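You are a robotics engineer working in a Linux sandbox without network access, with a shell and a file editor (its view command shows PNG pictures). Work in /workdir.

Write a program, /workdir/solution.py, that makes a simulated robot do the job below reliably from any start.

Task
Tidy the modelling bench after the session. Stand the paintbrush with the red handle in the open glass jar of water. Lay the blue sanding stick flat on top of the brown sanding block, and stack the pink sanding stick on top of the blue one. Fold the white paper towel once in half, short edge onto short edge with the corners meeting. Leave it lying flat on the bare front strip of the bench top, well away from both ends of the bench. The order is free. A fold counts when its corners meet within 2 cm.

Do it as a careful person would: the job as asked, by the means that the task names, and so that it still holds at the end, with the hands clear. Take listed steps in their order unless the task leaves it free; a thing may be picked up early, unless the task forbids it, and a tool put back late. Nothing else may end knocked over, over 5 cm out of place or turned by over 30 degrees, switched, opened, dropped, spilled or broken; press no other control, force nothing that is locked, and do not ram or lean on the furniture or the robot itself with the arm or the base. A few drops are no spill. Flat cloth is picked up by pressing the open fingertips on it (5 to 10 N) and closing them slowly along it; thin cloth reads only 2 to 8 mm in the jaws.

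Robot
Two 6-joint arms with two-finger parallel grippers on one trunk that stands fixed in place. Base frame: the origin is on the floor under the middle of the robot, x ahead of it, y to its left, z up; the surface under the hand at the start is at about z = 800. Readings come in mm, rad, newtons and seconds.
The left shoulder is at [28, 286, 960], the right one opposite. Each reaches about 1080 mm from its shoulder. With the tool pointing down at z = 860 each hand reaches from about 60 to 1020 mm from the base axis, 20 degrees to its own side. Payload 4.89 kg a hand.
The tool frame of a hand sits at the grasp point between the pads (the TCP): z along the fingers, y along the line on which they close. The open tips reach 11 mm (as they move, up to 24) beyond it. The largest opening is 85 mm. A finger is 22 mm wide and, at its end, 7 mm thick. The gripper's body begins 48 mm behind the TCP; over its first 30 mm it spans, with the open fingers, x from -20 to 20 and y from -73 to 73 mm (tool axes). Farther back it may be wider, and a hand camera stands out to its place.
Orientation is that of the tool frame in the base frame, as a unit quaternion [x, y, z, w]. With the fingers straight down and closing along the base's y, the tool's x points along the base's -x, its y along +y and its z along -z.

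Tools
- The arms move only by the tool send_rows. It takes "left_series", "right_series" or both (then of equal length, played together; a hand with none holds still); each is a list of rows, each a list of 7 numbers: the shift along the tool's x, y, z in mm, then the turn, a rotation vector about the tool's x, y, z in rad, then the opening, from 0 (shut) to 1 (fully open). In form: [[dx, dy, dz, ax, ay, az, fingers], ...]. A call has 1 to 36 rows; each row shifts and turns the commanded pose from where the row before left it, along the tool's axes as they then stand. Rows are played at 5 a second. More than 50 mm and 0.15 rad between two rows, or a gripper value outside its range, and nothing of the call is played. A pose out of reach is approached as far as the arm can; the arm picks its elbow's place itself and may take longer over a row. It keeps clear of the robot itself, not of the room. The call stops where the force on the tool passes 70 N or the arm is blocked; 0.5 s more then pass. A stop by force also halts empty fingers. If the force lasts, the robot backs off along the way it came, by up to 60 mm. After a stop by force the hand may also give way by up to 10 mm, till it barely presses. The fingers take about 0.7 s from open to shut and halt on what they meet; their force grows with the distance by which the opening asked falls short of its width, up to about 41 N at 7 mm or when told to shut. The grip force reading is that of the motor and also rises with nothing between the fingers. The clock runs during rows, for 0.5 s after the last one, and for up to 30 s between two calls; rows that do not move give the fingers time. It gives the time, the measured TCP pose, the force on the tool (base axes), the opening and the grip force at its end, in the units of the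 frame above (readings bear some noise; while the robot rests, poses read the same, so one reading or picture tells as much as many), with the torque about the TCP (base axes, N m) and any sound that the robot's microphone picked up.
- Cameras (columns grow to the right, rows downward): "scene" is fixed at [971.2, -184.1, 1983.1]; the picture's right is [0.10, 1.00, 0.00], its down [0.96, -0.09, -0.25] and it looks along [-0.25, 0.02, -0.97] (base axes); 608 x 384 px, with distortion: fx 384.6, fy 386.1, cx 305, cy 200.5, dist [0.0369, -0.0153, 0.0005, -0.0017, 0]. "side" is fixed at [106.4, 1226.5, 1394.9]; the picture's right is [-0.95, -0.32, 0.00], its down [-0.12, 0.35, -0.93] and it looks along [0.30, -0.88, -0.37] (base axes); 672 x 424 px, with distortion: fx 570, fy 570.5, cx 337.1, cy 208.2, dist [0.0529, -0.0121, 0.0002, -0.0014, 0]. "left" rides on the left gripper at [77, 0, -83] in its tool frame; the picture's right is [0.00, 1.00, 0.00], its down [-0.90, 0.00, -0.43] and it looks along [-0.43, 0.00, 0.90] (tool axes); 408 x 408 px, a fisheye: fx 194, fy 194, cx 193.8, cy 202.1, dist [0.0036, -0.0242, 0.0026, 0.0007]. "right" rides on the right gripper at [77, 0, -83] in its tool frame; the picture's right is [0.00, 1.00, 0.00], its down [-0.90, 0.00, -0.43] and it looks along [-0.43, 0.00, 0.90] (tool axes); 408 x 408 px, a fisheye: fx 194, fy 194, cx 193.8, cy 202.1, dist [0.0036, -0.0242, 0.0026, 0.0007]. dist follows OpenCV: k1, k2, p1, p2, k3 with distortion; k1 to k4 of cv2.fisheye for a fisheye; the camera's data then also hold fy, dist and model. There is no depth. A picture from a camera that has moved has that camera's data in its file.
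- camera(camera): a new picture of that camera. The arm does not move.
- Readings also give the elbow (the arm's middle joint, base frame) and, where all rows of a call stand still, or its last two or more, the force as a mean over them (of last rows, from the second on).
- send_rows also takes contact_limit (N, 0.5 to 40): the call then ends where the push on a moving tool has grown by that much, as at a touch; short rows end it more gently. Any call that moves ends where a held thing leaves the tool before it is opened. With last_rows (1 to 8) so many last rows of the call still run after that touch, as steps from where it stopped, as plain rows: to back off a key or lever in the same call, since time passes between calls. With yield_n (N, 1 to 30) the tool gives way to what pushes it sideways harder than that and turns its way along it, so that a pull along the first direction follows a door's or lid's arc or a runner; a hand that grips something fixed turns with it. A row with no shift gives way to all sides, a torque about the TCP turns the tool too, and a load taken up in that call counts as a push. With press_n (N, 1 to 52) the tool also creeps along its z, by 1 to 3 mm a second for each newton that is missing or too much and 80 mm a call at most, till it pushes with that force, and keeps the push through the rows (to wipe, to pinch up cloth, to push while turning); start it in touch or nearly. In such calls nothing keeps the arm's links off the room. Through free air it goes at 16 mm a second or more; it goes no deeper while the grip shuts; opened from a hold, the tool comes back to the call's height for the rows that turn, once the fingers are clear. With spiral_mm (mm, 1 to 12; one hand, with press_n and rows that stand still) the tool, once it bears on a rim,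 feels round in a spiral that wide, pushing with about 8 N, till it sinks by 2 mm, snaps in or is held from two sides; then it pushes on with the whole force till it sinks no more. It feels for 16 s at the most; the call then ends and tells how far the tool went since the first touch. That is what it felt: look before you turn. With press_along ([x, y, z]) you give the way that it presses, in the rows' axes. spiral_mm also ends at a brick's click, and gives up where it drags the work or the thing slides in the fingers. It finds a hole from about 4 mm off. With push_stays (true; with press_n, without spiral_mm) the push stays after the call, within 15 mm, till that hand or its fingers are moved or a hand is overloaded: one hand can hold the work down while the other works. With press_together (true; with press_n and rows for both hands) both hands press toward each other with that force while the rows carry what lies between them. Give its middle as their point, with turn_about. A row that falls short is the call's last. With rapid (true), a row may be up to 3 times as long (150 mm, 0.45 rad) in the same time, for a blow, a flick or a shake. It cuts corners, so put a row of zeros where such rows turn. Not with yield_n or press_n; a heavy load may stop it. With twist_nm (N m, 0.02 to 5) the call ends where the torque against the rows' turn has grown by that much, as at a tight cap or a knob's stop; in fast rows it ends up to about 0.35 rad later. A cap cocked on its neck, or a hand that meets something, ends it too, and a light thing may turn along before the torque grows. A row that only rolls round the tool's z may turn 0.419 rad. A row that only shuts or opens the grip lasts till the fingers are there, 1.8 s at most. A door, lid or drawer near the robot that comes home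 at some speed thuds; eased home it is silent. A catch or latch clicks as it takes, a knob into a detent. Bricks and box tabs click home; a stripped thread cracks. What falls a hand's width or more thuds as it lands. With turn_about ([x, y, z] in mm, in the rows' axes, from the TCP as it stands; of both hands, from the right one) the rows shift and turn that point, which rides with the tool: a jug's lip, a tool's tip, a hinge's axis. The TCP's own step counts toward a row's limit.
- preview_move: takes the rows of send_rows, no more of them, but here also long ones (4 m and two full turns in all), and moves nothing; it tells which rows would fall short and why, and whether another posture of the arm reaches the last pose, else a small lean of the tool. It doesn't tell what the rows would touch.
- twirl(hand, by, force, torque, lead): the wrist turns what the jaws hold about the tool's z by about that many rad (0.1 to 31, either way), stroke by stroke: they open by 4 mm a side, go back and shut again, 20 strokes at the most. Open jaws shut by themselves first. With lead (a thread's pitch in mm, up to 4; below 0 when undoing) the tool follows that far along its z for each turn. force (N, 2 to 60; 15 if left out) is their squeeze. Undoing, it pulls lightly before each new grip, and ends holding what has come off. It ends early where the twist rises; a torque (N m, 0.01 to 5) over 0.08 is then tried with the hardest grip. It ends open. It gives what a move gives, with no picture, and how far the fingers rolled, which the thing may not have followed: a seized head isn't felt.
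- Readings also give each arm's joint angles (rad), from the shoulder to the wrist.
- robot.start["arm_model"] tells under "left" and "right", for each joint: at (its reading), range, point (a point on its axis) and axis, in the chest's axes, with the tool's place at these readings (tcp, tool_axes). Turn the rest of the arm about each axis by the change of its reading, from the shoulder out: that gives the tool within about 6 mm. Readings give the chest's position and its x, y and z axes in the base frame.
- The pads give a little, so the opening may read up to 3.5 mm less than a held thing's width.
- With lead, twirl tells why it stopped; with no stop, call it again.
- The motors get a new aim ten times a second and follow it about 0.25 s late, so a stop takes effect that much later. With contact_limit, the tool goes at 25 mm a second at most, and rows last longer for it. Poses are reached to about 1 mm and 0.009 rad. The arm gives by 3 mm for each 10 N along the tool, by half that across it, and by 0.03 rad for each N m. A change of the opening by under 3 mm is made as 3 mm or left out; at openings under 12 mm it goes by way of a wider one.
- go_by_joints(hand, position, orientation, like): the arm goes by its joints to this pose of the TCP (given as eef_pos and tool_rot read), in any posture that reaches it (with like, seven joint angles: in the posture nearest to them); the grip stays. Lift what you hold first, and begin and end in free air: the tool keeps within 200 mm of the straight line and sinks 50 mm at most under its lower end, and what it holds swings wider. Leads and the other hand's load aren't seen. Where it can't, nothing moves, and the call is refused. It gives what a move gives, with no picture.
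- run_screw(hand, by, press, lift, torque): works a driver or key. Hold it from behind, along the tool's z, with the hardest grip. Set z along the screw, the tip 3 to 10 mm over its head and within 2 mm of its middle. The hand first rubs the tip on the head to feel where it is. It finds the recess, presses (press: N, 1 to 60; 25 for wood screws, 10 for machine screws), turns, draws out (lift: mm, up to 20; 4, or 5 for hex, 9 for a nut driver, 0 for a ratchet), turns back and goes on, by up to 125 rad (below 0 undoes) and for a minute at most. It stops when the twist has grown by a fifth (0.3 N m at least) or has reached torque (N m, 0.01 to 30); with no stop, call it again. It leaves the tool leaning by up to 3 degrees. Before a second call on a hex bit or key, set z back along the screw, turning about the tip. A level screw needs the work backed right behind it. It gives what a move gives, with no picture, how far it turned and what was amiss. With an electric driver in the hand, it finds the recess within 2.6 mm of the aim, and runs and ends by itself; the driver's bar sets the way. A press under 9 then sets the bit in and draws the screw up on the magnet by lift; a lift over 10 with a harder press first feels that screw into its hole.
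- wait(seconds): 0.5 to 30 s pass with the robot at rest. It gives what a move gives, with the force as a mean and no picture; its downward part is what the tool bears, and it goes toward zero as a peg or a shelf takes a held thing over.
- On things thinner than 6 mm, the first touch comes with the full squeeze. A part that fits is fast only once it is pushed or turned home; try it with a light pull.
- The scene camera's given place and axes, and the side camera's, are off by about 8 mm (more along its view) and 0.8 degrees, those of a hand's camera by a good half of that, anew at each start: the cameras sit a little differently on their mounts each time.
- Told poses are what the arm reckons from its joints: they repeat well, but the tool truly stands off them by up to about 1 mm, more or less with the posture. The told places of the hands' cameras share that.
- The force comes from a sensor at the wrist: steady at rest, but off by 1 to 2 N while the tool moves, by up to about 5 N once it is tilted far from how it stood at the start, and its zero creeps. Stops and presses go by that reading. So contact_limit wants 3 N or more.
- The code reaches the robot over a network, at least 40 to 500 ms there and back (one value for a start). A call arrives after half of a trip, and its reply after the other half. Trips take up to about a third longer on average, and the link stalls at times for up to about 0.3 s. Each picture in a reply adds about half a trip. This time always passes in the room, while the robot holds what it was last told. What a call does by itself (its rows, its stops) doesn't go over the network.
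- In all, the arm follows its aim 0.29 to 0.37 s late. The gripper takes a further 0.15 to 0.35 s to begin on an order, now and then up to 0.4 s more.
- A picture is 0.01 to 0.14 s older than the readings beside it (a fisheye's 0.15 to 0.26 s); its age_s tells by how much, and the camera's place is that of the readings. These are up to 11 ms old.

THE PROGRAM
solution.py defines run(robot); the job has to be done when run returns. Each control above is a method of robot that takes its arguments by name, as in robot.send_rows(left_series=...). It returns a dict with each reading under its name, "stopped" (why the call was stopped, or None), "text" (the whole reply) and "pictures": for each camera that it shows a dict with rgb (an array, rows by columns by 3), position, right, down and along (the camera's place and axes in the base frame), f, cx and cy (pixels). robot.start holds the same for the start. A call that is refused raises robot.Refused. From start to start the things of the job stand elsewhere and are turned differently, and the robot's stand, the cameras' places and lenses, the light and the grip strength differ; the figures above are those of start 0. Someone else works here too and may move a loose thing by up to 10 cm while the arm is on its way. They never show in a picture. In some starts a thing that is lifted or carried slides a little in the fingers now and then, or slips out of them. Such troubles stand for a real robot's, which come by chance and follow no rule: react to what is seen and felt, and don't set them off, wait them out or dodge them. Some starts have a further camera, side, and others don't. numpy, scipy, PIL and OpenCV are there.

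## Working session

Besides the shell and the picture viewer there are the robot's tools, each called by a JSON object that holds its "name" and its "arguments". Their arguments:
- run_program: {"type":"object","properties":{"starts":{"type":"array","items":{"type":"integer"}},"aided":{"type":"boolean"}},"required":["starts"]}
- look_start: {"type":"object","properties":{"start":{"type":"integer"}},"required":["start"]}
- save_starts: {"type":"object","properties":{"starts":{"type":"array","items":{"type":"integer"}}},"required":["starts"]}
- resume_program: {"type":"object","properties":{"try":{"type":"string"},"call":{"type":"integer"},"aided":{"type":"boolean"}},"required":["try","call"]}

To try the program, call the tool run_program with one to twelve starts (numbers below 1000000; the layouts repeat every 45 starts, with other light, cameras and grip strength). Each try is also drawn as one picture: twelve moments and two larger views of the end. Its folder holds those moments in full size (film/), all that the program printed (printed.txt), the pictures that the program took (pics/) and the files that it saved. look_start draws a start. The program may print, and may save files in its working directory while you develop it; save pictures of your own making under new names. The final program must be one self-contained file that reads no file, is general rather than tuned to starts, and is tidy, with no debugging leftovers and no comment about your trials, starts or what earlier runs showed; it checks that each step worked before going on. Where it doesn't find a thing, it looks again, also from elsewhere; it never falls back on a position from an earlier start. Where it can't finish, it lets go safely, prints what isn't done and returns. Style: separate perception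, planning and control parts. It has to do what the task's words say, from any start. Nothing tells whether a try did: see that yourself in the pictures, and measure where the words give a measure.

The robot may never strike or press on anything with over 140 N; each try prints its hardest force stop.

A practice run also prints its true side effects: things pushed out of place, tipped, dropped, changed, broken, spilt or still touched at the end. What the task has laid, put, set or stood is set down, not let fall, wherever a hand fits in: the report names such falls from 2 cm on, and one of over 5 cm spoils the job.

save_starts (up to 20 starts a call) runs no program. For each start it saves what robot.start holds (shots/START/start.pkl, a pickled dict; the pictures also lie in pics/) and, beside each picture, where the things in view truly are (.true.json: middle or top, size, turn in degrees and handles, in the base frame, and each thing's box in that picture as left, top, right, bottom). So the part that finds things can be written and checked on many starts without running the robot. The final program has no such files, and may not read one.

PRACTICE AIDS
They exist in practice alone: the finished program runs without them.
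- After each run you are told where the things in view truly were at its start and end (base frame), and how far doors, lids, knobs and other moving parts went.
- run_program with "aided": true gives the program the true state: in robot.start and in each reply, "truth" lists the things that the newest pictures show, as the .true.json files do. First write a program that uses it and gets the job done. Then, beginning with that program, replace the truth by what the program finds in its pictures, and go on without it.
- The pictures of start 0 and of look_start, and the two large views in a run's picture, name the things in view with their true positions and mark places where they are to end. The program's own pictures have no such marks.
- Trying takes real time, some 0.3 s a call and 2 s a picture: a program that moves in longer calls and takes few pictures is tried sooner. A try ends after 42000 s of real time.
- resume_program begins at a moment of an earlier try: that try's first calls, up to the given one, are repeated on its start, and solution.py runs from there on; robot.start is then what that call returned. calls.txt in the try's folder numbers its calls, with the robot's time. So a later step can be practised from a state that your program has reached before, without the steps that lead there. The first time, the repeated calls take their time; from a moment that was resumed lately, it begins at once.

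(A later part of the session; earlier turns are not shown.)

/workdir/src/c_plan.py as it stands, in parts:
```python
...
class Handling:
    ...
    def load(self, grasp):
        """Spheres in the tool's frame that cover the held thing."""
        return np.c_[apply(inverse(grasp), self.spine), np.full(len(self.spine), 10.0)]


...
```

{"name": "run_program", "arguments": {"starts": [7,0,5], "aided": true}}

```text
start 7: the program ran to its end; ended at 233 s after 143 calls; force stops 1, the hardest at 70 N; side effects: none; picture: runs/010_start7/film.png
truly, at the start (base frame, mm): wide brush middle [599.0, -481.0, 804.0], turned -82.0 degrees; rinse jar middle [483.0, -426.0, 837.0], turned -35.0 degrees; medium sanding stick middle [673.0, 298.0, 804.0], turned -79.0 degrees; coarse sanding block middle [856.0, -205.0, 817.0], turned 145.0 degrees; fine sanding stick middle [584.0, 454.0, 804.0], turned 171.0 degrees; paper towel middle [570.0, -50.0, 801.0], its own corners [[436.0, -136.0, 803.0], [714.0, -119.0, 804.0], [705.0, 36.0, 800.0], [426.0, 19.0, 803.0]], 100% lying open; bench front top [545.0, -100.0, 800.0], turned -90.0 degrees; twin booster model middle [803.0, -3.0, 818.0], turned -126.0 degrees; display base middle [780.0, -375.0, 810.0], turned -90.0 degrees; round brush middle [801.0, -494.0, 804.0], turned 4.0 degrees; unpainted model wing middle [750.0, 325.0, 802.0], turned -95.0 degrees; black clamp handle middle [825.0, 255.0, 807.0], turned to -0.0 degrees (shut 0.0, open 40.0)
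truly, at the end (base frame, mm): wide brush middle [614.0, -480.0, 804.0], turned -77.0 degrees; rinse jar middle [483.0, -426.0, 837.0], turned -35.0 degrees; medium sanding stick middle [673.0, 298.0, 804.0], turned -79.0 degrees; coarse sanding block middle [856.0, -205.0, 817.0], turned 145.0 degrees; fine sanding stick middle [584.0, 454.0, 804.0], turned 171.0 degrees; paper towel middle [570.0, -50.0, 801.0], its own corners [[436.0, -136.0, 803.0], [714.0, -119.0, 804.0], [705.0, 36.0, 800.0], [426.0, 19.0, 803.0]], 100% lying open; bench front top [545.0, -100.0, 800.0], turned -90.0 degrees; round brush middle [801.0, -494.0, 804.0], turned 4.0 degrees; display base middle [780.0, -375.0, 810.0], turned -90.0 degrees; fine brush middle [810.0, -527.0, 804.0], turned 7.0 degrees; booth fan switch middle [804.0, -586.0, 831.0], turned to -13.0 degrees (shut -13.0, open 13.0); booth light switch middle [804.0, -614.0, 831.0], turned to -13.0 degrees (shut -13.0, open 13.0); twin booster model middle [803.0, -3.0, 818.0], turned -126.0 degrees; vice jaw middle [482.0, -890.0, 850.0], slid to 0.0 (shut 0.0, open 80.0); unpainted model wing middle [750.0, 325.0, 802.0], turned -95.0 degrees; turntable plate middle [935.0, -790.0, 826.0], turned to 0.0 degrees (shut 0.0, open 360.0)
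truly, parts that move: black clamp handle turns from 0 (shut) to 40 (open) degrees: -0 at the start, -0 to -0 on the way, -0 at the end; booth fan switch turns from -13 (shut) to 13 (open) degrees: -13 at the start, -13 to -13 on the way, -13 at the end; booth light switch turns from -13 (shut) to 13 (open) degrees: -13 at the start, -13 to -13 on the way, -13 at the end; vice jaw slides from 0 (shut) to 80 (open) mm: 0 at the start, 0 to 0 on the way, 0 at the end; turntable plate turns from 0 (shut) to 360 (open) degrees: 0 at the start, 0 to 0 on the way, 0 at the end
(0.15, -118, 0, 8, 0.4) w0.0 g21 F11 dz4.3 t4.1 | w0.0 g7 z0
(0, -118, 0, 8, 0.4) w6.5 g28 F0 dz-0.1 t3.3 | w6.5 g28 z14
(0.3, -118, 0, 8, 0.4) w5.9 g30 F1 dz0.0 t2.6 | w5.9 g30 z14
(0.15, -118, 3.5, 8, 0.4) w4.1 g0 F6 dz4.6 t4.0 | w4.1 g0 z0
(0.15, -118, 0, 1, 0.4) w0.0 g22 F10 dz4.4 t1.6 | w0.0 g25 z0
(0.15, -118, 3.5, 1, 0.4) w0.0 g22 F2 dz4.8 t2.8 | w4.1 g0 z0
(0.15, -90, 0, 8, 0.4) w5.1 g22 F9 dz3.7 t3.0 | w0.0 g25 z0
(0.15, -90, 3.5, 1, 0.4) w7.3 g27 F1 dz0.0 t1.9 | w7.3 g27 z14
(0.15, -118, 0, 8, -1) w6.5 g31 F3 dz0.4 t3.9 | w6.5 g31 z14
(0, -118, 3.5, 1, -1) w6.5 g31 F2 dz0.2 t2.3 | w6.5 g30 z14
(0, -90, 3.5, 1, 0) w7.6 g26 F0 dz0.2 t2.0 | w7.6 g26 z14
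(0.3, -118, 3.5, 1, 0) w5.9 g31 F2 dz0.8 t1.9 | w5.9 g30 z14
(0.15, -118, 0, 1, 1.5) w5.9 g31 F0 dz0.0 t1.7 | w5.9 g30 z14
(0.15, -90, 3.5, 1, 1.5) w7.3 g27 F0 dz0.0 t2.2 | w7.3 g27 z14
real 600 cpu 1

start 0: the program ran to its end; ended at 175 s after 143 calls; force stops 2, the hardest at 70 N; side effects: none; picture: runs/010_start0/film.png
truly, at the start (base frame, mm): wide brush middle [520.0, -399.0, 804.0], turned 165.0 degrees; rinse jar middle [661.0, -426.0, 837.0], turned -100.0 degrees; medium sanding stick middle [467.0, 245.0, 804.0], turned 130.0 degrees; coarse sanding block middle [967.0, -163.0, 817.0], turned -157.0 degrees; fine sanding stick middle [528.0, 447.0, 804.0], turned 157.0 degrees; paper towel middle [570.0, 0.0, 801.0], its own corners [[436.0, -86.0, 803.0], [714.0, -69.0, 804.0], [705.0, 86.0, 800.0], [426.0, 69.0, 803.0]], 100% lying open; bench front top [545.0, -50.0, 800.0], turned -90.0 degrees; booth fan switch middle [804.0, -536.0, 831.0], turned to -13.0 degrees (shut -13.0, open 13.0); booth light switch middle [804.0, -564.0, 831.0], turned to -13.0 degrees (shut -13.0, open 13.0); round brush middle [801.0, -444.0, 804.0], turned 4.0 degrees; fine brush middle [810.0, -477.0, 804.0], turned 7.0 degrees; display base middle [780.0, -325.0, 810.0], turned -90.0 degrees; twin booster model middle [803.0, 47.0, 818.0], turned -126.0 degrees; unpainted model wing middle [750.0, 375.0, 802.0], turned -95.0 degrees; black clamp handle middle [825.0, 305.0, 807.0], turned to -0.0 degrees (shut 0.0, open 40.0); spring clamp middle [837.0, 317.0, 807.0], turned -52.0 degrees
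truly, at the end (base frame, mm): wide brush middle [517.0, -407.0, 804.0], turned 169.0 degrees; rinse jar middle [661.0, -426.0, 837.0], turned -100.0 degrees; medium sanding stick middle [467.0, 245.0, 804.0], turned 130.0 degrees; coarse sanding block middle [967.0, -163.0, 817.0], turned -157.0 degrees; fine sanding stick middle [528.0, 447.0, 804.0], turned 157.0 degrees; paper towel middle [570.0, 0.0, 801.0], its own corners [[436.0, -86.0, 803.0], [714.0, -69.0, 804.0], [705.0, 86.0, 800.0], [426.0, 69.0, 803.0]], 100% lying open; bench front top [545.0, -50.0, 800.0], turned -90.0 degrees; display base middle [780.0, -325.0, 810.0], turned -90.0 degrees; round brush middle [801.0, -444.0, 804.0], turned 4.0 degrees; fine brush middle [810.0, -477.0, 804.0], turned 7.0 degrees; booth fan switch middle [804.0, -536.0, 831.0], turned to -13.0 degrees (shut -13.0, open 13.0); booth light switch middle [804.0, -564.0, 831.0], turned to -13.0 degrees (shut -13.0, open 13.0); twin booster model middle [803.0, 47.0, 818.0], turned -126.0 degrees; unpainted model wing middle [750.0, 375.0, 802.0], turned -95.0 degrees; black clamp handle middle [825.0, 305.0, 807.0], turned to -0.0 degrees (shut 0.0, open 40.0); vice jaw middle [482.0, -840.0, 850.0], slid to 0.0 (shut 0.0, open 80.0)
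truly, parts that move: booth fan switch turns from -13 (shut) to 13 (open) degrees: -13 at the start, -13 to -13 on the way, -13 at the end; booth light switch turns from -13 (shut) to 13 (open) degrees: -13 at the start, -13 to -13 on the way, -13 at the end; black clamp handle turns from 0 (shut) to 40 (open) degrees: -0 at the start, -0 to -0 on the way, -0 at the end; vice jaw slides from 0 (shut) to 80 (open) mm: 0 at the start, 0 to 0 on the way, 0 at the end
(0.15, -118, 0, 8, 0.4) w3.9 g37 F8 dz2.8 t2.8 | w0.0 g9 z0
(0, -118, 0, 8, 0.4) w6.5 g36 F1 dz0.0 t2.8 | w6.5 g37 z14
(0.3, -118, 0, 8, 0.4) w6.0 g39 F-0 dz0.1 t2.7 | w6.0 g39 z14
(0.15, -118, 3.5, 8, 0.4) w0.0 g31 F6 dz4.2 t3.4 | w3.9 g0 z0
(0.15, -118, 0, 1, 0.4) w6.0 g39 F2 dz1.1 t1.3 | w6.0 g39 z13
(0.15, -118, 3.5, 1, 0.4) w6.0 g39 F2 dz1.0 t1.3 | w6.0 g39 z14
(0.15, -90, 0, 8, 0.4) w6.8 g34 F7 dz1.6 t2.7 | w6.8 g34 z12
(0.15, -90, 3.5, 1, 0.4) w6.8 g34 F6 dz2.0 t1.7 | w6.8 g34 z13
(0.15, -118, 0, 8, -1) w6.0 g38 F8 dz2.2 t2.6 | w6.0 g39 z12
(0, -118, 3.5, 1, -1) w6.5 g39 F3 dz0.2 t1.6 | w6.5 g39 z13
(0, -90, 3.5, 1, 0) w7.5 g35 F1 dz0.3 t1.3 | w7.5 g35 z15
(0.3, -118, 3.5, 1, 0) w6.0 g40 F-0 dz0.3 t1.9 | w6.0 g39 z15
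(0.15, -118, 0, 1, 1.5) w0.0 g33 F5 dz3.4 t1.5 | w0.0 g33 z0
(0.15, -90, 3.5, 1, 1.5) w6.8 g35 F1 dz0.6 t1.5 | w6.8 g35 z14
real 495 cpu 1

start 5: the program ran to its end; ended at 187 s after 143 calls; force stops 2, the hardest at 70 N; side effects: none; picture: runs/010_start5/film.png
truly, at the start (base frame, mm): wide brush middle [530.0, -399.0, 804.0], turned 87.0 degrees; rinse jar middle [672.0, -233.0, 837.0], turned 89.0 degrees; medium sanding stick middle [693.0, 284.0, 804.0], turned -95.0 degrees; coarse sanding block middle [885.0, -154.0, 817.0], turned -148.0 degrees; fine sanding stick middle [650.0, 179.0, 804.0], turned -7.0 degrees; paper towel middle [620.0, 0.0, 801.0], its own corners [[486.0, -86.0, 803.0], [764.0, -69.0, 804.0], [755.0, 86.0, 800.0], [476.0, 68.0, 803.0]], 100% lying open; bench front top [595.0, -50.0, 800.0], turned -90.0 degrees; display base middle [830.0, -325.0, 810.0], turned -90.0 degrees; round brush middle [851.0, -444.0, 804.0], turned 4.0 degrees; booth fan switch middle [854.0, -536.0, 831.0], turned to -13.0 degrees (shut -13.0, open 13.0); fine brush middle [860.0, -477.0, 804.0], turned 7.0 degrees; booth light switch middle [854.0, -564.0, 831.0], turned to -13.0 degrees (shut -13.0, open 13.0); unpainted model wing middle [800.0, 375.0, 802.0], turned -95.0 degrees; black clamp handle middle [875.0, 305.0, 807.0], turned to -0.0 degrees (shut 0.0, open 40.0); twin booster model middle [853.0, 46.0, 818.0], turned -126.0 degrees; spring clamp middle [887.0, 317.0, 807.0], turned -52.0 degrees
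truly, at the end (base frame, mm): wide brush middle [522.0, -400.0, 804.0], turned 86.0 degrees; rinse jar middle [672.0, -233.0, 837.0], turned 89.0 degrees; medium sanding stick middle [693.0, 284.0, 804.0], turned -95.0 degrees; coarse sanding block middle [885.0, -154.0, 817.0], turned -148.0 degrees; fine sanding stick middle [650.0, 179.0, 804.0], turned -7.0 degrees; paper towel middle [620.0, 0.0, 801.0], its own corners [[486.0, -86.0, 803.0], [764.0, -69.0, 804.0], [755.0, 86.0, 800.0], [476.0, 68.0, 803.0]], 100% lying open; bench front top [595.0, -50.0, 800.0], turned -90.0 degrees; display base middle [830.0, -325.0, 810.0], turned -90.0 degrees; round brush middle [851.0, -444.0, 804.0], turned 4.0 degrees; fine brush middle [860.0, -477.0, 804.0], turned 7.0 degrees; booth fan switch middle [854.0, -536.0, 831.0], turned to -13.0 degrees (shut -13.0, open 13.0); booth light switch middle [854.0, -564.0, 831.0], turned to -13.0 degrees (shut -13.0, open 13.0); unpainted model wing middle [800.0, 375.0, 802.0], turned -95.0 degrees; black clamp handle middle [875.0, 305.0, 807.0], turned to -0.0 degrees (shut 0.0, open 40.0); twin booster model middle [853.0, 46.0, 818.0], turned -126.0 degrees; vice jaw middle [532.0, -840.0, 850.0], slid to 0.0 (shut 0.0, open 80.0)
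truly, parts that move: booth fan switch turns from -13 (shut) to 13 (open) degrees: -13 at the start, -13 to -13 on the way, -13 at the end; booth light switch turns from -13 (shut) to 13 (open) degrees: -13 at the start, -13 to -13 on the way, -13 at the end; black clamp handle turns from 0 (shut) to 40 (open) degrees: -0 at the start, -0 to -0 on the way, -0 at the end; vice jaw slides from 0 (shut) to 80 (open) mm: 0 at the start, 0 to 0 on the way, 0 at the end; vice screw bar turns from 0 (shut) to 200 (open) degrees: 0 at the start, 0 to 0 on the way, 0 at the end
(0.15, -118, 0, 8, 0.4) w0.0 g30 F10 dz4.2 t2.9 | w0.0 g8 z0
(0, -118, 0, 8, 0.4) w6.5 g37 F0 dz0.1 t2.5 | w6.5 g36 z14
(0.3, -118, 0, 8, 0.4) w6.1 g39 F1 dz0.0 t2.9 | w6.1 g39 z15
(0.15, -118, 3.5, 8, 0.4) w0.0 g31 F6 dz4.5 t3.2 | w4.0 g0 z0
(0.15, -118, 0, 1, 0.4) w0.0 g33 F6 dz4.6 t2.3 | w0.0 g33 z0
(0.15, -118, 3.5, 1, 0.4) w6.5 g40 F1 dz0.0 t1.7 | w6.5 g39 z14
(0.15, -90, 0, 8, 0.4) w7.2 g15 F1 dz-0.1 t7.3 | w7.2 g15 z15
(0.15, -90, 3.5, 1, 0.4) w7.2 g37 F1 dz0.0 t1.3 | w7.2 g37 z14
(0.15, -118, 0, 8, -1) w6.5 g14 F3 dz0.3 t8.3 | w6.5 g15 z14
(0, -118, 3.5, 1, -1) w6.5 g39 F2 dz0.1 t1.5 | w6.5 g39 z13
(0, -90, 3.5, 1, 0) w7.6 g35 F0 dz0.3 t1.3 | w7.6 g34 z15
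(0.3, -118, 3.5, 1, 0) w6.1 g39 F1 dz0.4 t1.9 | w6.1 g40 z14
(0.15, -118, 0, 1, 1.5) w6.1 g39 F0 dz0.0 t1.5 | w6.1 g40 z14
(0.15, -90, 3.5, 1, 1.5) w7.2 g36 F0 dz0.0 t1.5 | w7.2 g36 z15
real 494 cpu 1
```

```bash
cd /workdir
python3 - <<'E'
import pickle,glob,numpy as np
for d in sorted(glob.glob('/workdir/runs/010*')):
    L=pickle.load(open(d+'/log.pkl','rb'))
    for i,(n,kw,r) in enumerate(L):
        if r.get('stopped') and 'changed by as much' not in r['stopped']:
            p=[x for x in L[:i] if x[0]!='camera'][-1][2]
            print(d[-7:],i,len(kw['right_series']),'z',p['right_eef_pos'][2],r['right_eef_pos'][2],'w',p['right_grip_width'],r['right_grip_width'],'ask',round(kw['right_series'][-1][6]*85,1),r['stopped'][:90])
E
```

```text
_start0 8 9 z 829.2 840.6 w 3.9 0.0 ask 0.0 stopped in row 4 (right hand): the held thing left the tool; the commanded pose is now the
_start0 37 8 z 826.6 830.8 w 23.9 0.0 ask 3.5 stopped in row 8 (right hand): the force on the tool passed its limit at 70 N (the reading
_start0 90 2 z 839.2 830.9 w 6.0 0.0 ask 0.0 stopped in row 2 (right hand): the held thing left the tool; the commanded pose is now the
_start0 127 1 z 827.4 830.8 w 23.9 0.0 ask 0.0 stopped in row 1 (right hand): the force on the tool passed its limit at 70 N (the reading
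_start5 8 9 z 830.2 841.2 w 0.0 0.0 ask 0.0 stopped in row 4 (right hand): the held thing left the tool; the commanded pose is now the
_start5 37 8 z 826.0 830.5 w 24.1 0.0 ask 3.5 stopped in row 8 (right hand): the force on the tool passed its limit at 70 N (the reading
_start5 38 9 z 830.5 842.7 w 0.0 4.0 ask 3.5 stopped in row 3 (right hand): the held thing left the tool; the commanded pose is now the
_start5 47 1 z 825.9 830.5 w 24.1 0.0 ask 0.0 stopped in row 1 (right hand): the force on the tool passed its limit at 70 N (the reading
_start7 8 9 z 830.6 840.5 w 0.0 0.0 ask 0.0 stopped in row 4 (right hand): the held thing left the tool; the commanded pose is now the
_start7 37 8 z 826.3 830.9 w 24.0 4.1 ask 3.5 stopped in row 8 (right hand): the force on the tool passed its limit at 70 N (the reading
_start7 48 9 z 830.8 841.1 w 0.0 0.0 ask 0.0 stopped in row 4 (right hand): the held thing left the tool; the commanded pose is now the
_start7 57 1 z 826.5 831.3 w 24.0 0.0 ask 3.5 stopped in row 1 (right hand): the held thing left the tool; the commanded pose is now the
_start7 58 9 z 831.3 843.9 w 0.0 4.1 ask 3.5 stopped in row 3 (right hand): the held thing left the tool; the commanded pose is now the
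_start7 68 9 z 829.9 841.0 w 5.1 0.0 ask 0.0 stopped in row 4 (right hand): the held thing left the tool; the commanded pose is now the
```

```bash
cd /workdir; ls; wc -l src/*.py dev/*.py
```

```text
dev
pics
runs
shots
solution.py
src
start0
view
  116 src/a_common.py
  152 src/c_kin.py
  294 src/c_plan.py
   94 src/d_control.py
  189 src/e_job.py
   18 dev/common.py
   34 dev/e1.py
   58 dev/e2.py
   54 dev/e3.py
   28 dev/e4.py
   40 dev/fake.py
   32 dev/geo.py
   18 dev/logger.py
   18 dev/sheet.py
    9 dev/showlog.py
   17 dev/t_dev.py
   14 dev/t_kin.py
   12 dev/t_moved.py
   21 dev/truth_eyes.py
   45 dev/x_core.py
 1263 total
```

```bash
cd /workdir; cat src/a_common.py src/c_kin.py
```

```text
"""Tidies the modelling bench: stacks the sanding sticks, folds the towel, stands the brush in the jar.

Lengths are in mm, angles in rad. A "frame" is a 4 x 4 pose in the robot's base frame.
Parts: 1 dimensions and geometry, 2 perception, 3 planning, 4 control, 5 the job.
"""
import itertools

import cv2
import numpy as np
from scipy import ndimage, optimize
from scipy.spatial.transform import Rotation, Slerp

# ======================================================================================
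# 1. Dimensions and geometry
# ======================================================================================

HANDS = ("left", "right")
UP = np.array([0.0, 0.0, 1.0])
BENCH_Z = 800.0

# Length, width and height. A thing's frame lies in the middle of its underside, x along it.
MAT = (331.0, 484.0, 2.0)
BLOCK = (110.0, 62.0, 30.0)
STICK = (140.0, 19.0, 8.0)
TOWEL = (278.0, 155.0, 1.0)
JAR_RADIUS, JAR_HEIGHT, JAR_FLOOR = 30.0, 74.0, 3.0
# The brush's frame lies in the tip of the bristles; its handle runs along -x.
BRUSH_LENGTH, BRUSH_RADIUS = 187.0, 4.0

# The bench's frame lies in the middle of its bare front strip and is found from the cutting mat.
MAT_ON_BENCH = (327.0, 51.0, 0.0)
STRIP_HALF = (130.0, 600.0)
KEEP_OUT = [  # boxes in the bench's frame: lowest corner, highest corner
    ((245, -1000, 0), (700, -465, 360)),    # spray booth
    ((440, -190, 435), (700, 60, 540)),     # panel lamp
    ((270, 490, 370), (470, 700, 600)),     # desk lamp
    ((-180, -900, 0), (60, -760, 110)),     # vice
    ((505, -470, 0), (700, 900, 130)),      # bottles and paint rack
    ((385, 395, 0), (470, 480, 175)),       # water bottle
    ((245, 600, 0), (400, 760, 100)),       # paint shaker
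]
STAND = [((-90, -550, 700), (190, 550, 800)), ((-95, -40, 800), (-15, 40, 2000))]  # base frame

FULL_OPENING = 85.0
FINGER_HALF_WIDTH = 11.0


def frame(position=(0, 0, 0), rotation=None):
    result = np.eye(4)
    result[:3, 3] = position
    if rotation is not None:
        result[:3, :3] = rotation
    return result


def turn(rotation_vector):
    return Rotation.from_rotvec(rotation_vector).as_matrix()


def level_frame(x, y, z, yaw=0.0):
    return frame((x, y, z), turn(UP * yaw))


def shifted(pose, shift):
    return frame(pose[:3, 3] + shift, pose[:3, :3])


def raised(pose, height):
    return shifted(pose, UP * height)


def apply(pose, points):
    return np.asarray(points, float) @ pose[:3, :3].T + pose[:3, 3]


def inverse(pose):
    return frame(-pose[:3, :3].T @ pose[:3, 3], pose[:3, :3].T)


def yaw_of(pose):
    return np.arctan2(pose[1, 0], pose[0, 0])


def wrap(angle, period=2 * np.pi):
    return (angle + period / 2) % period - period / 2


def unit(vector):
    return vector / (np.linalg.norm(vector, axis=-1, keepdims=True) + 1e-12)


def apart(a, b):
    """The level distance between two frames."""
    return float(np.linalg.norm(a[:2, 3] - b[:2, 3]))


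def tool_axes(yaw, lean=0.0):
    """Fingers down with the camera towards yaw; lean swings the fingertips the same way."""
    return turn(UP * yaw) @ turn((0, -lean, 0)) @ np.diag([1.0, -1.0, -1.0])


def tip_reach(opening):
    """How far the fingertips stand beyond the TCP: they swing forward as the jaws shut."""
    link = 57.15
    return 24.0 - link + np.sqrt(link ** 2 - (opening / 2 - 5.0) ** 2)


def tool_at(tip, axes, opening=0.0):
    """The tool's frame that puts the point between the fingertips at tip."""
    return frame(np.asarray(tip, float) - axes[:, 2] * tip_reach(opening), axes)


class Trouble(Exception):
    """A step did not work; the job looks again and tries anew."""


# ======================================================================================
# 3. Planning
# ======================================================================================

PATH_SHARES = np.linspace(0, 1, 41)
ROW_TURN = 0.135


class Arm:
    """Kinematics of one arm in its elbow-up posture, for stacks of tool frames."""

    def __init__(self, hand, model, chest):
        point = np.array(model["point"]) + chest
        across = np.array(model["axis"][1])
        in_plane = point - np.outer(point @ across, across)
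        self.side = 1.0 if hand == "left" else -1.0
        self.base = point[0]
        self.upper = np.linalg.norm(in_plane[3] - in_plane[1])
        self.fore = np.linalg.norm(in_plane[4] - in_plane[3])
        self.offset = abs((point[5] - point[0]) @ across)
        self.wrist = np.linalg.norm(np.cross(point[5] - point[6], model["axis"][6]))
        self.tool = abs((np.array(model["tcp"]) + chest - point[5]) @ model["axis"][6])
        self.limits = np.array(model["range"])[[0, 1, 3, 4, 5, 6]]
        self.limits[2] = 0.12, 2.84  # neither stretched out nor folded up

    def solve(self, poses):
        """Joint angles, their least distance from a limit, and the places of the joints."""
        x, z = poses[:, :3, 0], poses[:, :3, 2]
        wrist3 = poses[:, :3, 3] - self.tool * z
        out = wrist3 - self.base
        radius = np.hypot(out[:, 0], out[:, 1])
        heading = np.arctan2(out[:, 1], out[:, 0]) + self.side * np.arcsin(np.minimum(self.offset / radius, 1))
        ahead = np.stack([np.cos(heading), np.sin(heading), 0 * heading], 1)
        across = np.cross(UP, ahead)
        link = unit(np.cross(z, across))
        wrist2 = wrist3 - self.wrist * link
        far, high = np.sum((wrist2 - self.base) * ahead, 1), wrist2[:, 2] - self.base[2]
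        bend = (far ** 2 + high ** 2 - self.upper ** 2 - self.fore ** 2) / (2 * self.upper * self.fore)
        elbow = np.arccos(np.clip(bend, -1, 1))
        shoulder = np.arctan2(far, high) - np.arctan2(self.fore * np.sin(elbow), self.upper + self.fore * np.cos(elbow))
        pitch = np.arctan2(-link[:, 2], np.sum(link * ahead, 1))
        roll = np.arcsin(np.clip(np.sum(z * across, 1), -1, 1))
        spin = np.arctan2(np.sum(np.cross(link, x) * z, 1), -np.sum(link * x, 1))
        joints = np.stack([-self.side * heading, shoulder, elbow, shoulder + elbow - pitch,
                           np.pi / 2 + self.side * roll, self.side * spin], 1)
        slack = np.minimum(joints - self.limits[:, 0], self.limits[:, 1] - joints).min(1)
        slack = np.minimum.reduce([slack, 1.0 - np.abs(roll), (radius - 1.4 * self.offset) / self.offset])
        elbow_at = self.base + self.upper * (ahead * np.sin(shoulder)[:, None] + UP * np.cos(shoulder)[:, None])
        outward = self.side * self.offset * across
        return joints, slack, (outward, elbow_at, wrist2, wrist3)

    def tool_frame(self, joints):
        """The tool's frame at these joint angles."""
        turned, shoulder, elbow, wrist, roll, spin = joints
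        ahead = turn(-UP * self.side * turned)[:, 0]
        across = np.cross(UP, ahead)
        link = turn(across * (shoulder + elbow - wrist)) @ ahead
        z = turn(link * self.side * (roll - np.pi / 2)) @ np.cross(across, link)
        x = turn(-z * self.side * spin) @ -link
        wrist1 = self.base + turn(across * shoulder) @ UP * self.upper + turn(across * (shoulder + elbow)) @ UP * self.fore
        tcp = wrist1 - self.side * self.offset * across + self.wrist * link + self.tool * z
        return frame(tcp, np.column_stack([x, np.cross(z, x), z]))

    def spheres(self, poses, opening):
        """Spheres (pose, sphere, xyz and radius) that cover hand and wrist, the forearm, and the rest."""
        outward, elbow, wrist2, wrist3 = self.solve(poses)[2]

        def chain(start, end, radii):
            centres = start[:, None] + (end - start)[:, None] * np.linspace(0, 1, len(radii))[:, None]
            return np.dstack([centres, np.broadcast_to(radii, centres.shape[:2])])

        base = np.broadcast_to(self.base, elbow.shape)
        hand = [placed_spheres(poses, hand_spheres(opening)), chain(wrist3, wrist2, (55, 55))]
        forearm = [chain(wrist2 + outward / 2, wrist2 + outward, (46, 60)),
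                   chain(wrist2 + outward, elbow, (46, 46, 46, 46, 50, 68))]
        rest = [chain(base - UP * 140, base, (72, 64, 66)), chain(base - outward, elbow - outward, (72, 55, 52, 52, 55, 72))]
        return [np.concatenate(part, 1) for part in (hand, forearm, rest)]

    def swing(self, start, goal):
        """A path from start to goal with all joints turning evenly."""
        first, last = self.solve(np.array([start, goal]))[0]
        return np.array([self.tool_frame(first + (last - first) * share) for share in PATH_SHARES])


def hand_spheres(opening):
    """Spheres (x, y, z, radius) in the tool's frame that cover fingers, body and camera."""
    half, tip = opening / 2, tip_reach(opening)
    knuckle = 48 + opening / 8
    spheres = [(0, 0, -70, 32), (0, 0, -100, 42), (0, 0, -140, 42), (0, 0, -190, 46), (0, 0, -275, 45),
               (85, 0, -92, 27), (55, 0, -112, 18)]
    for side in (-1, 1):
        spheres += [(x, side * (half + 4), tip - depth, 7) for x in (-6, 6) for depth in (7, 20)]
        spheres += [(0, side * (half + 8), tip - 36, 15), (0, side * (half + 20), tip - 52, 18),
                    (0, side * (half + 20 + knuckle) / 2, -48, 19), (0, side * knuckle, -68, 19)]
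    return np.array(spheres, float)


def placed_spheres(poses, spheres):
    centres = np.einsum("nij,kj->nki", poses[:, :3, :3], spheres[:, :3]) + poses[:, None, :3, 3]
    return np.dstack([centres, np.broadcast_to(spheres[:, 3], centres.shape[:2])])


def sphere_gap(these, those):
    """For each pose, the least gap between two sets of spheres."""
    between = np.linalg.norm(these[:, :, None, :3] - those[:, None, :, :3], axis=-1)
    return (between - these[:, :, None, 3] - those[:, None, :, 3]).min((1, 2))


def box_distance(points, box):
    low, high = np.array(box, float)
    return np.linalg.norm(np.maximum(np.maximum(low - points, points - high), 0), axis=-1)


def split_axes(axes):
    """Tool axes as a yaw with the fingers down, followed by a swing about a level axis."""
    pivot = np.cross(-UP, axes[:, 2])
    swing = unit(pivot) * np.arctan2(np.linalg.norm(pivot), -axes[2, 2])
    upright = turn(-swing) @ axes
    return yaw_of(upright), upright.T @ swing


def blend(start, goal, corners=(), winding=0):
    """A path from start to goal by way of corners; winding adds whole turns about the vertical."""
    (yaw0, swing0), (yaw1, swing1) = split_axes(start[:3, :3]), split_axes(goal[:3, :3])
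    yaw = wrap(yaw1 - yaw0) + 2 * np.pi * winding
    stops = np.array([start[:3, 3], *corners, goal[:3, 3]])
    way = np.r_[0, np.cumsum(np.linalg.norm(np.diff(stops, axis=0), axis=1) + 1e-6)]
    places = np.column_stack([np.interp(PATH_SHARES * way[-1], way, column) for column in stops.T])
    return np.array([frame(place, tool_axes(yaw0 + yaw * share) @ turn(swing0 + (swing1 - swing0) * share))
                     for place, share in zip(places, PATH_SHARES)])


def in_rows(path, step):
    """Frames, one a row and at most step apart, that follow a path; they speed up and slow down gently."""
    turns = Rotation.from_matrix(path[:, :3, :3])
    lengths = np.maximum(np.linalg.norm(np.diff(path[:, :3, 3], axis=0), axis=1) / step,
                         (turns[:-1].inv() * turns[1:]).magnitude() / ROW_TURN)
    way = np.r_[0, np.cumsum(lengths + 1e-9)]
    for count in itertools.count(1):
        speed = np.minimum(np.minimum(np.arange(count), np.arange(count)[::-1]) + 1, 3.0)
        if speed.sum() / speed.max() >= way[-1] and count >= min(2 * way[-1], 5):
            break
    marks = np.minimum(np.cumsum(speed) / speed.sum(), 1) * way[-1]
    places = np.column_stack([np.interp(marks, way, column) for column in path[:, :3, 3].T])
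    return np.array([frame(place, axes) for place, axes in zip(places, Slerp(way, turns)(marks).as_matrix())])


def glide(start, goal, step):
    """The rows of a straight move."""
    return in_rows(blend(start, goal), step)
```

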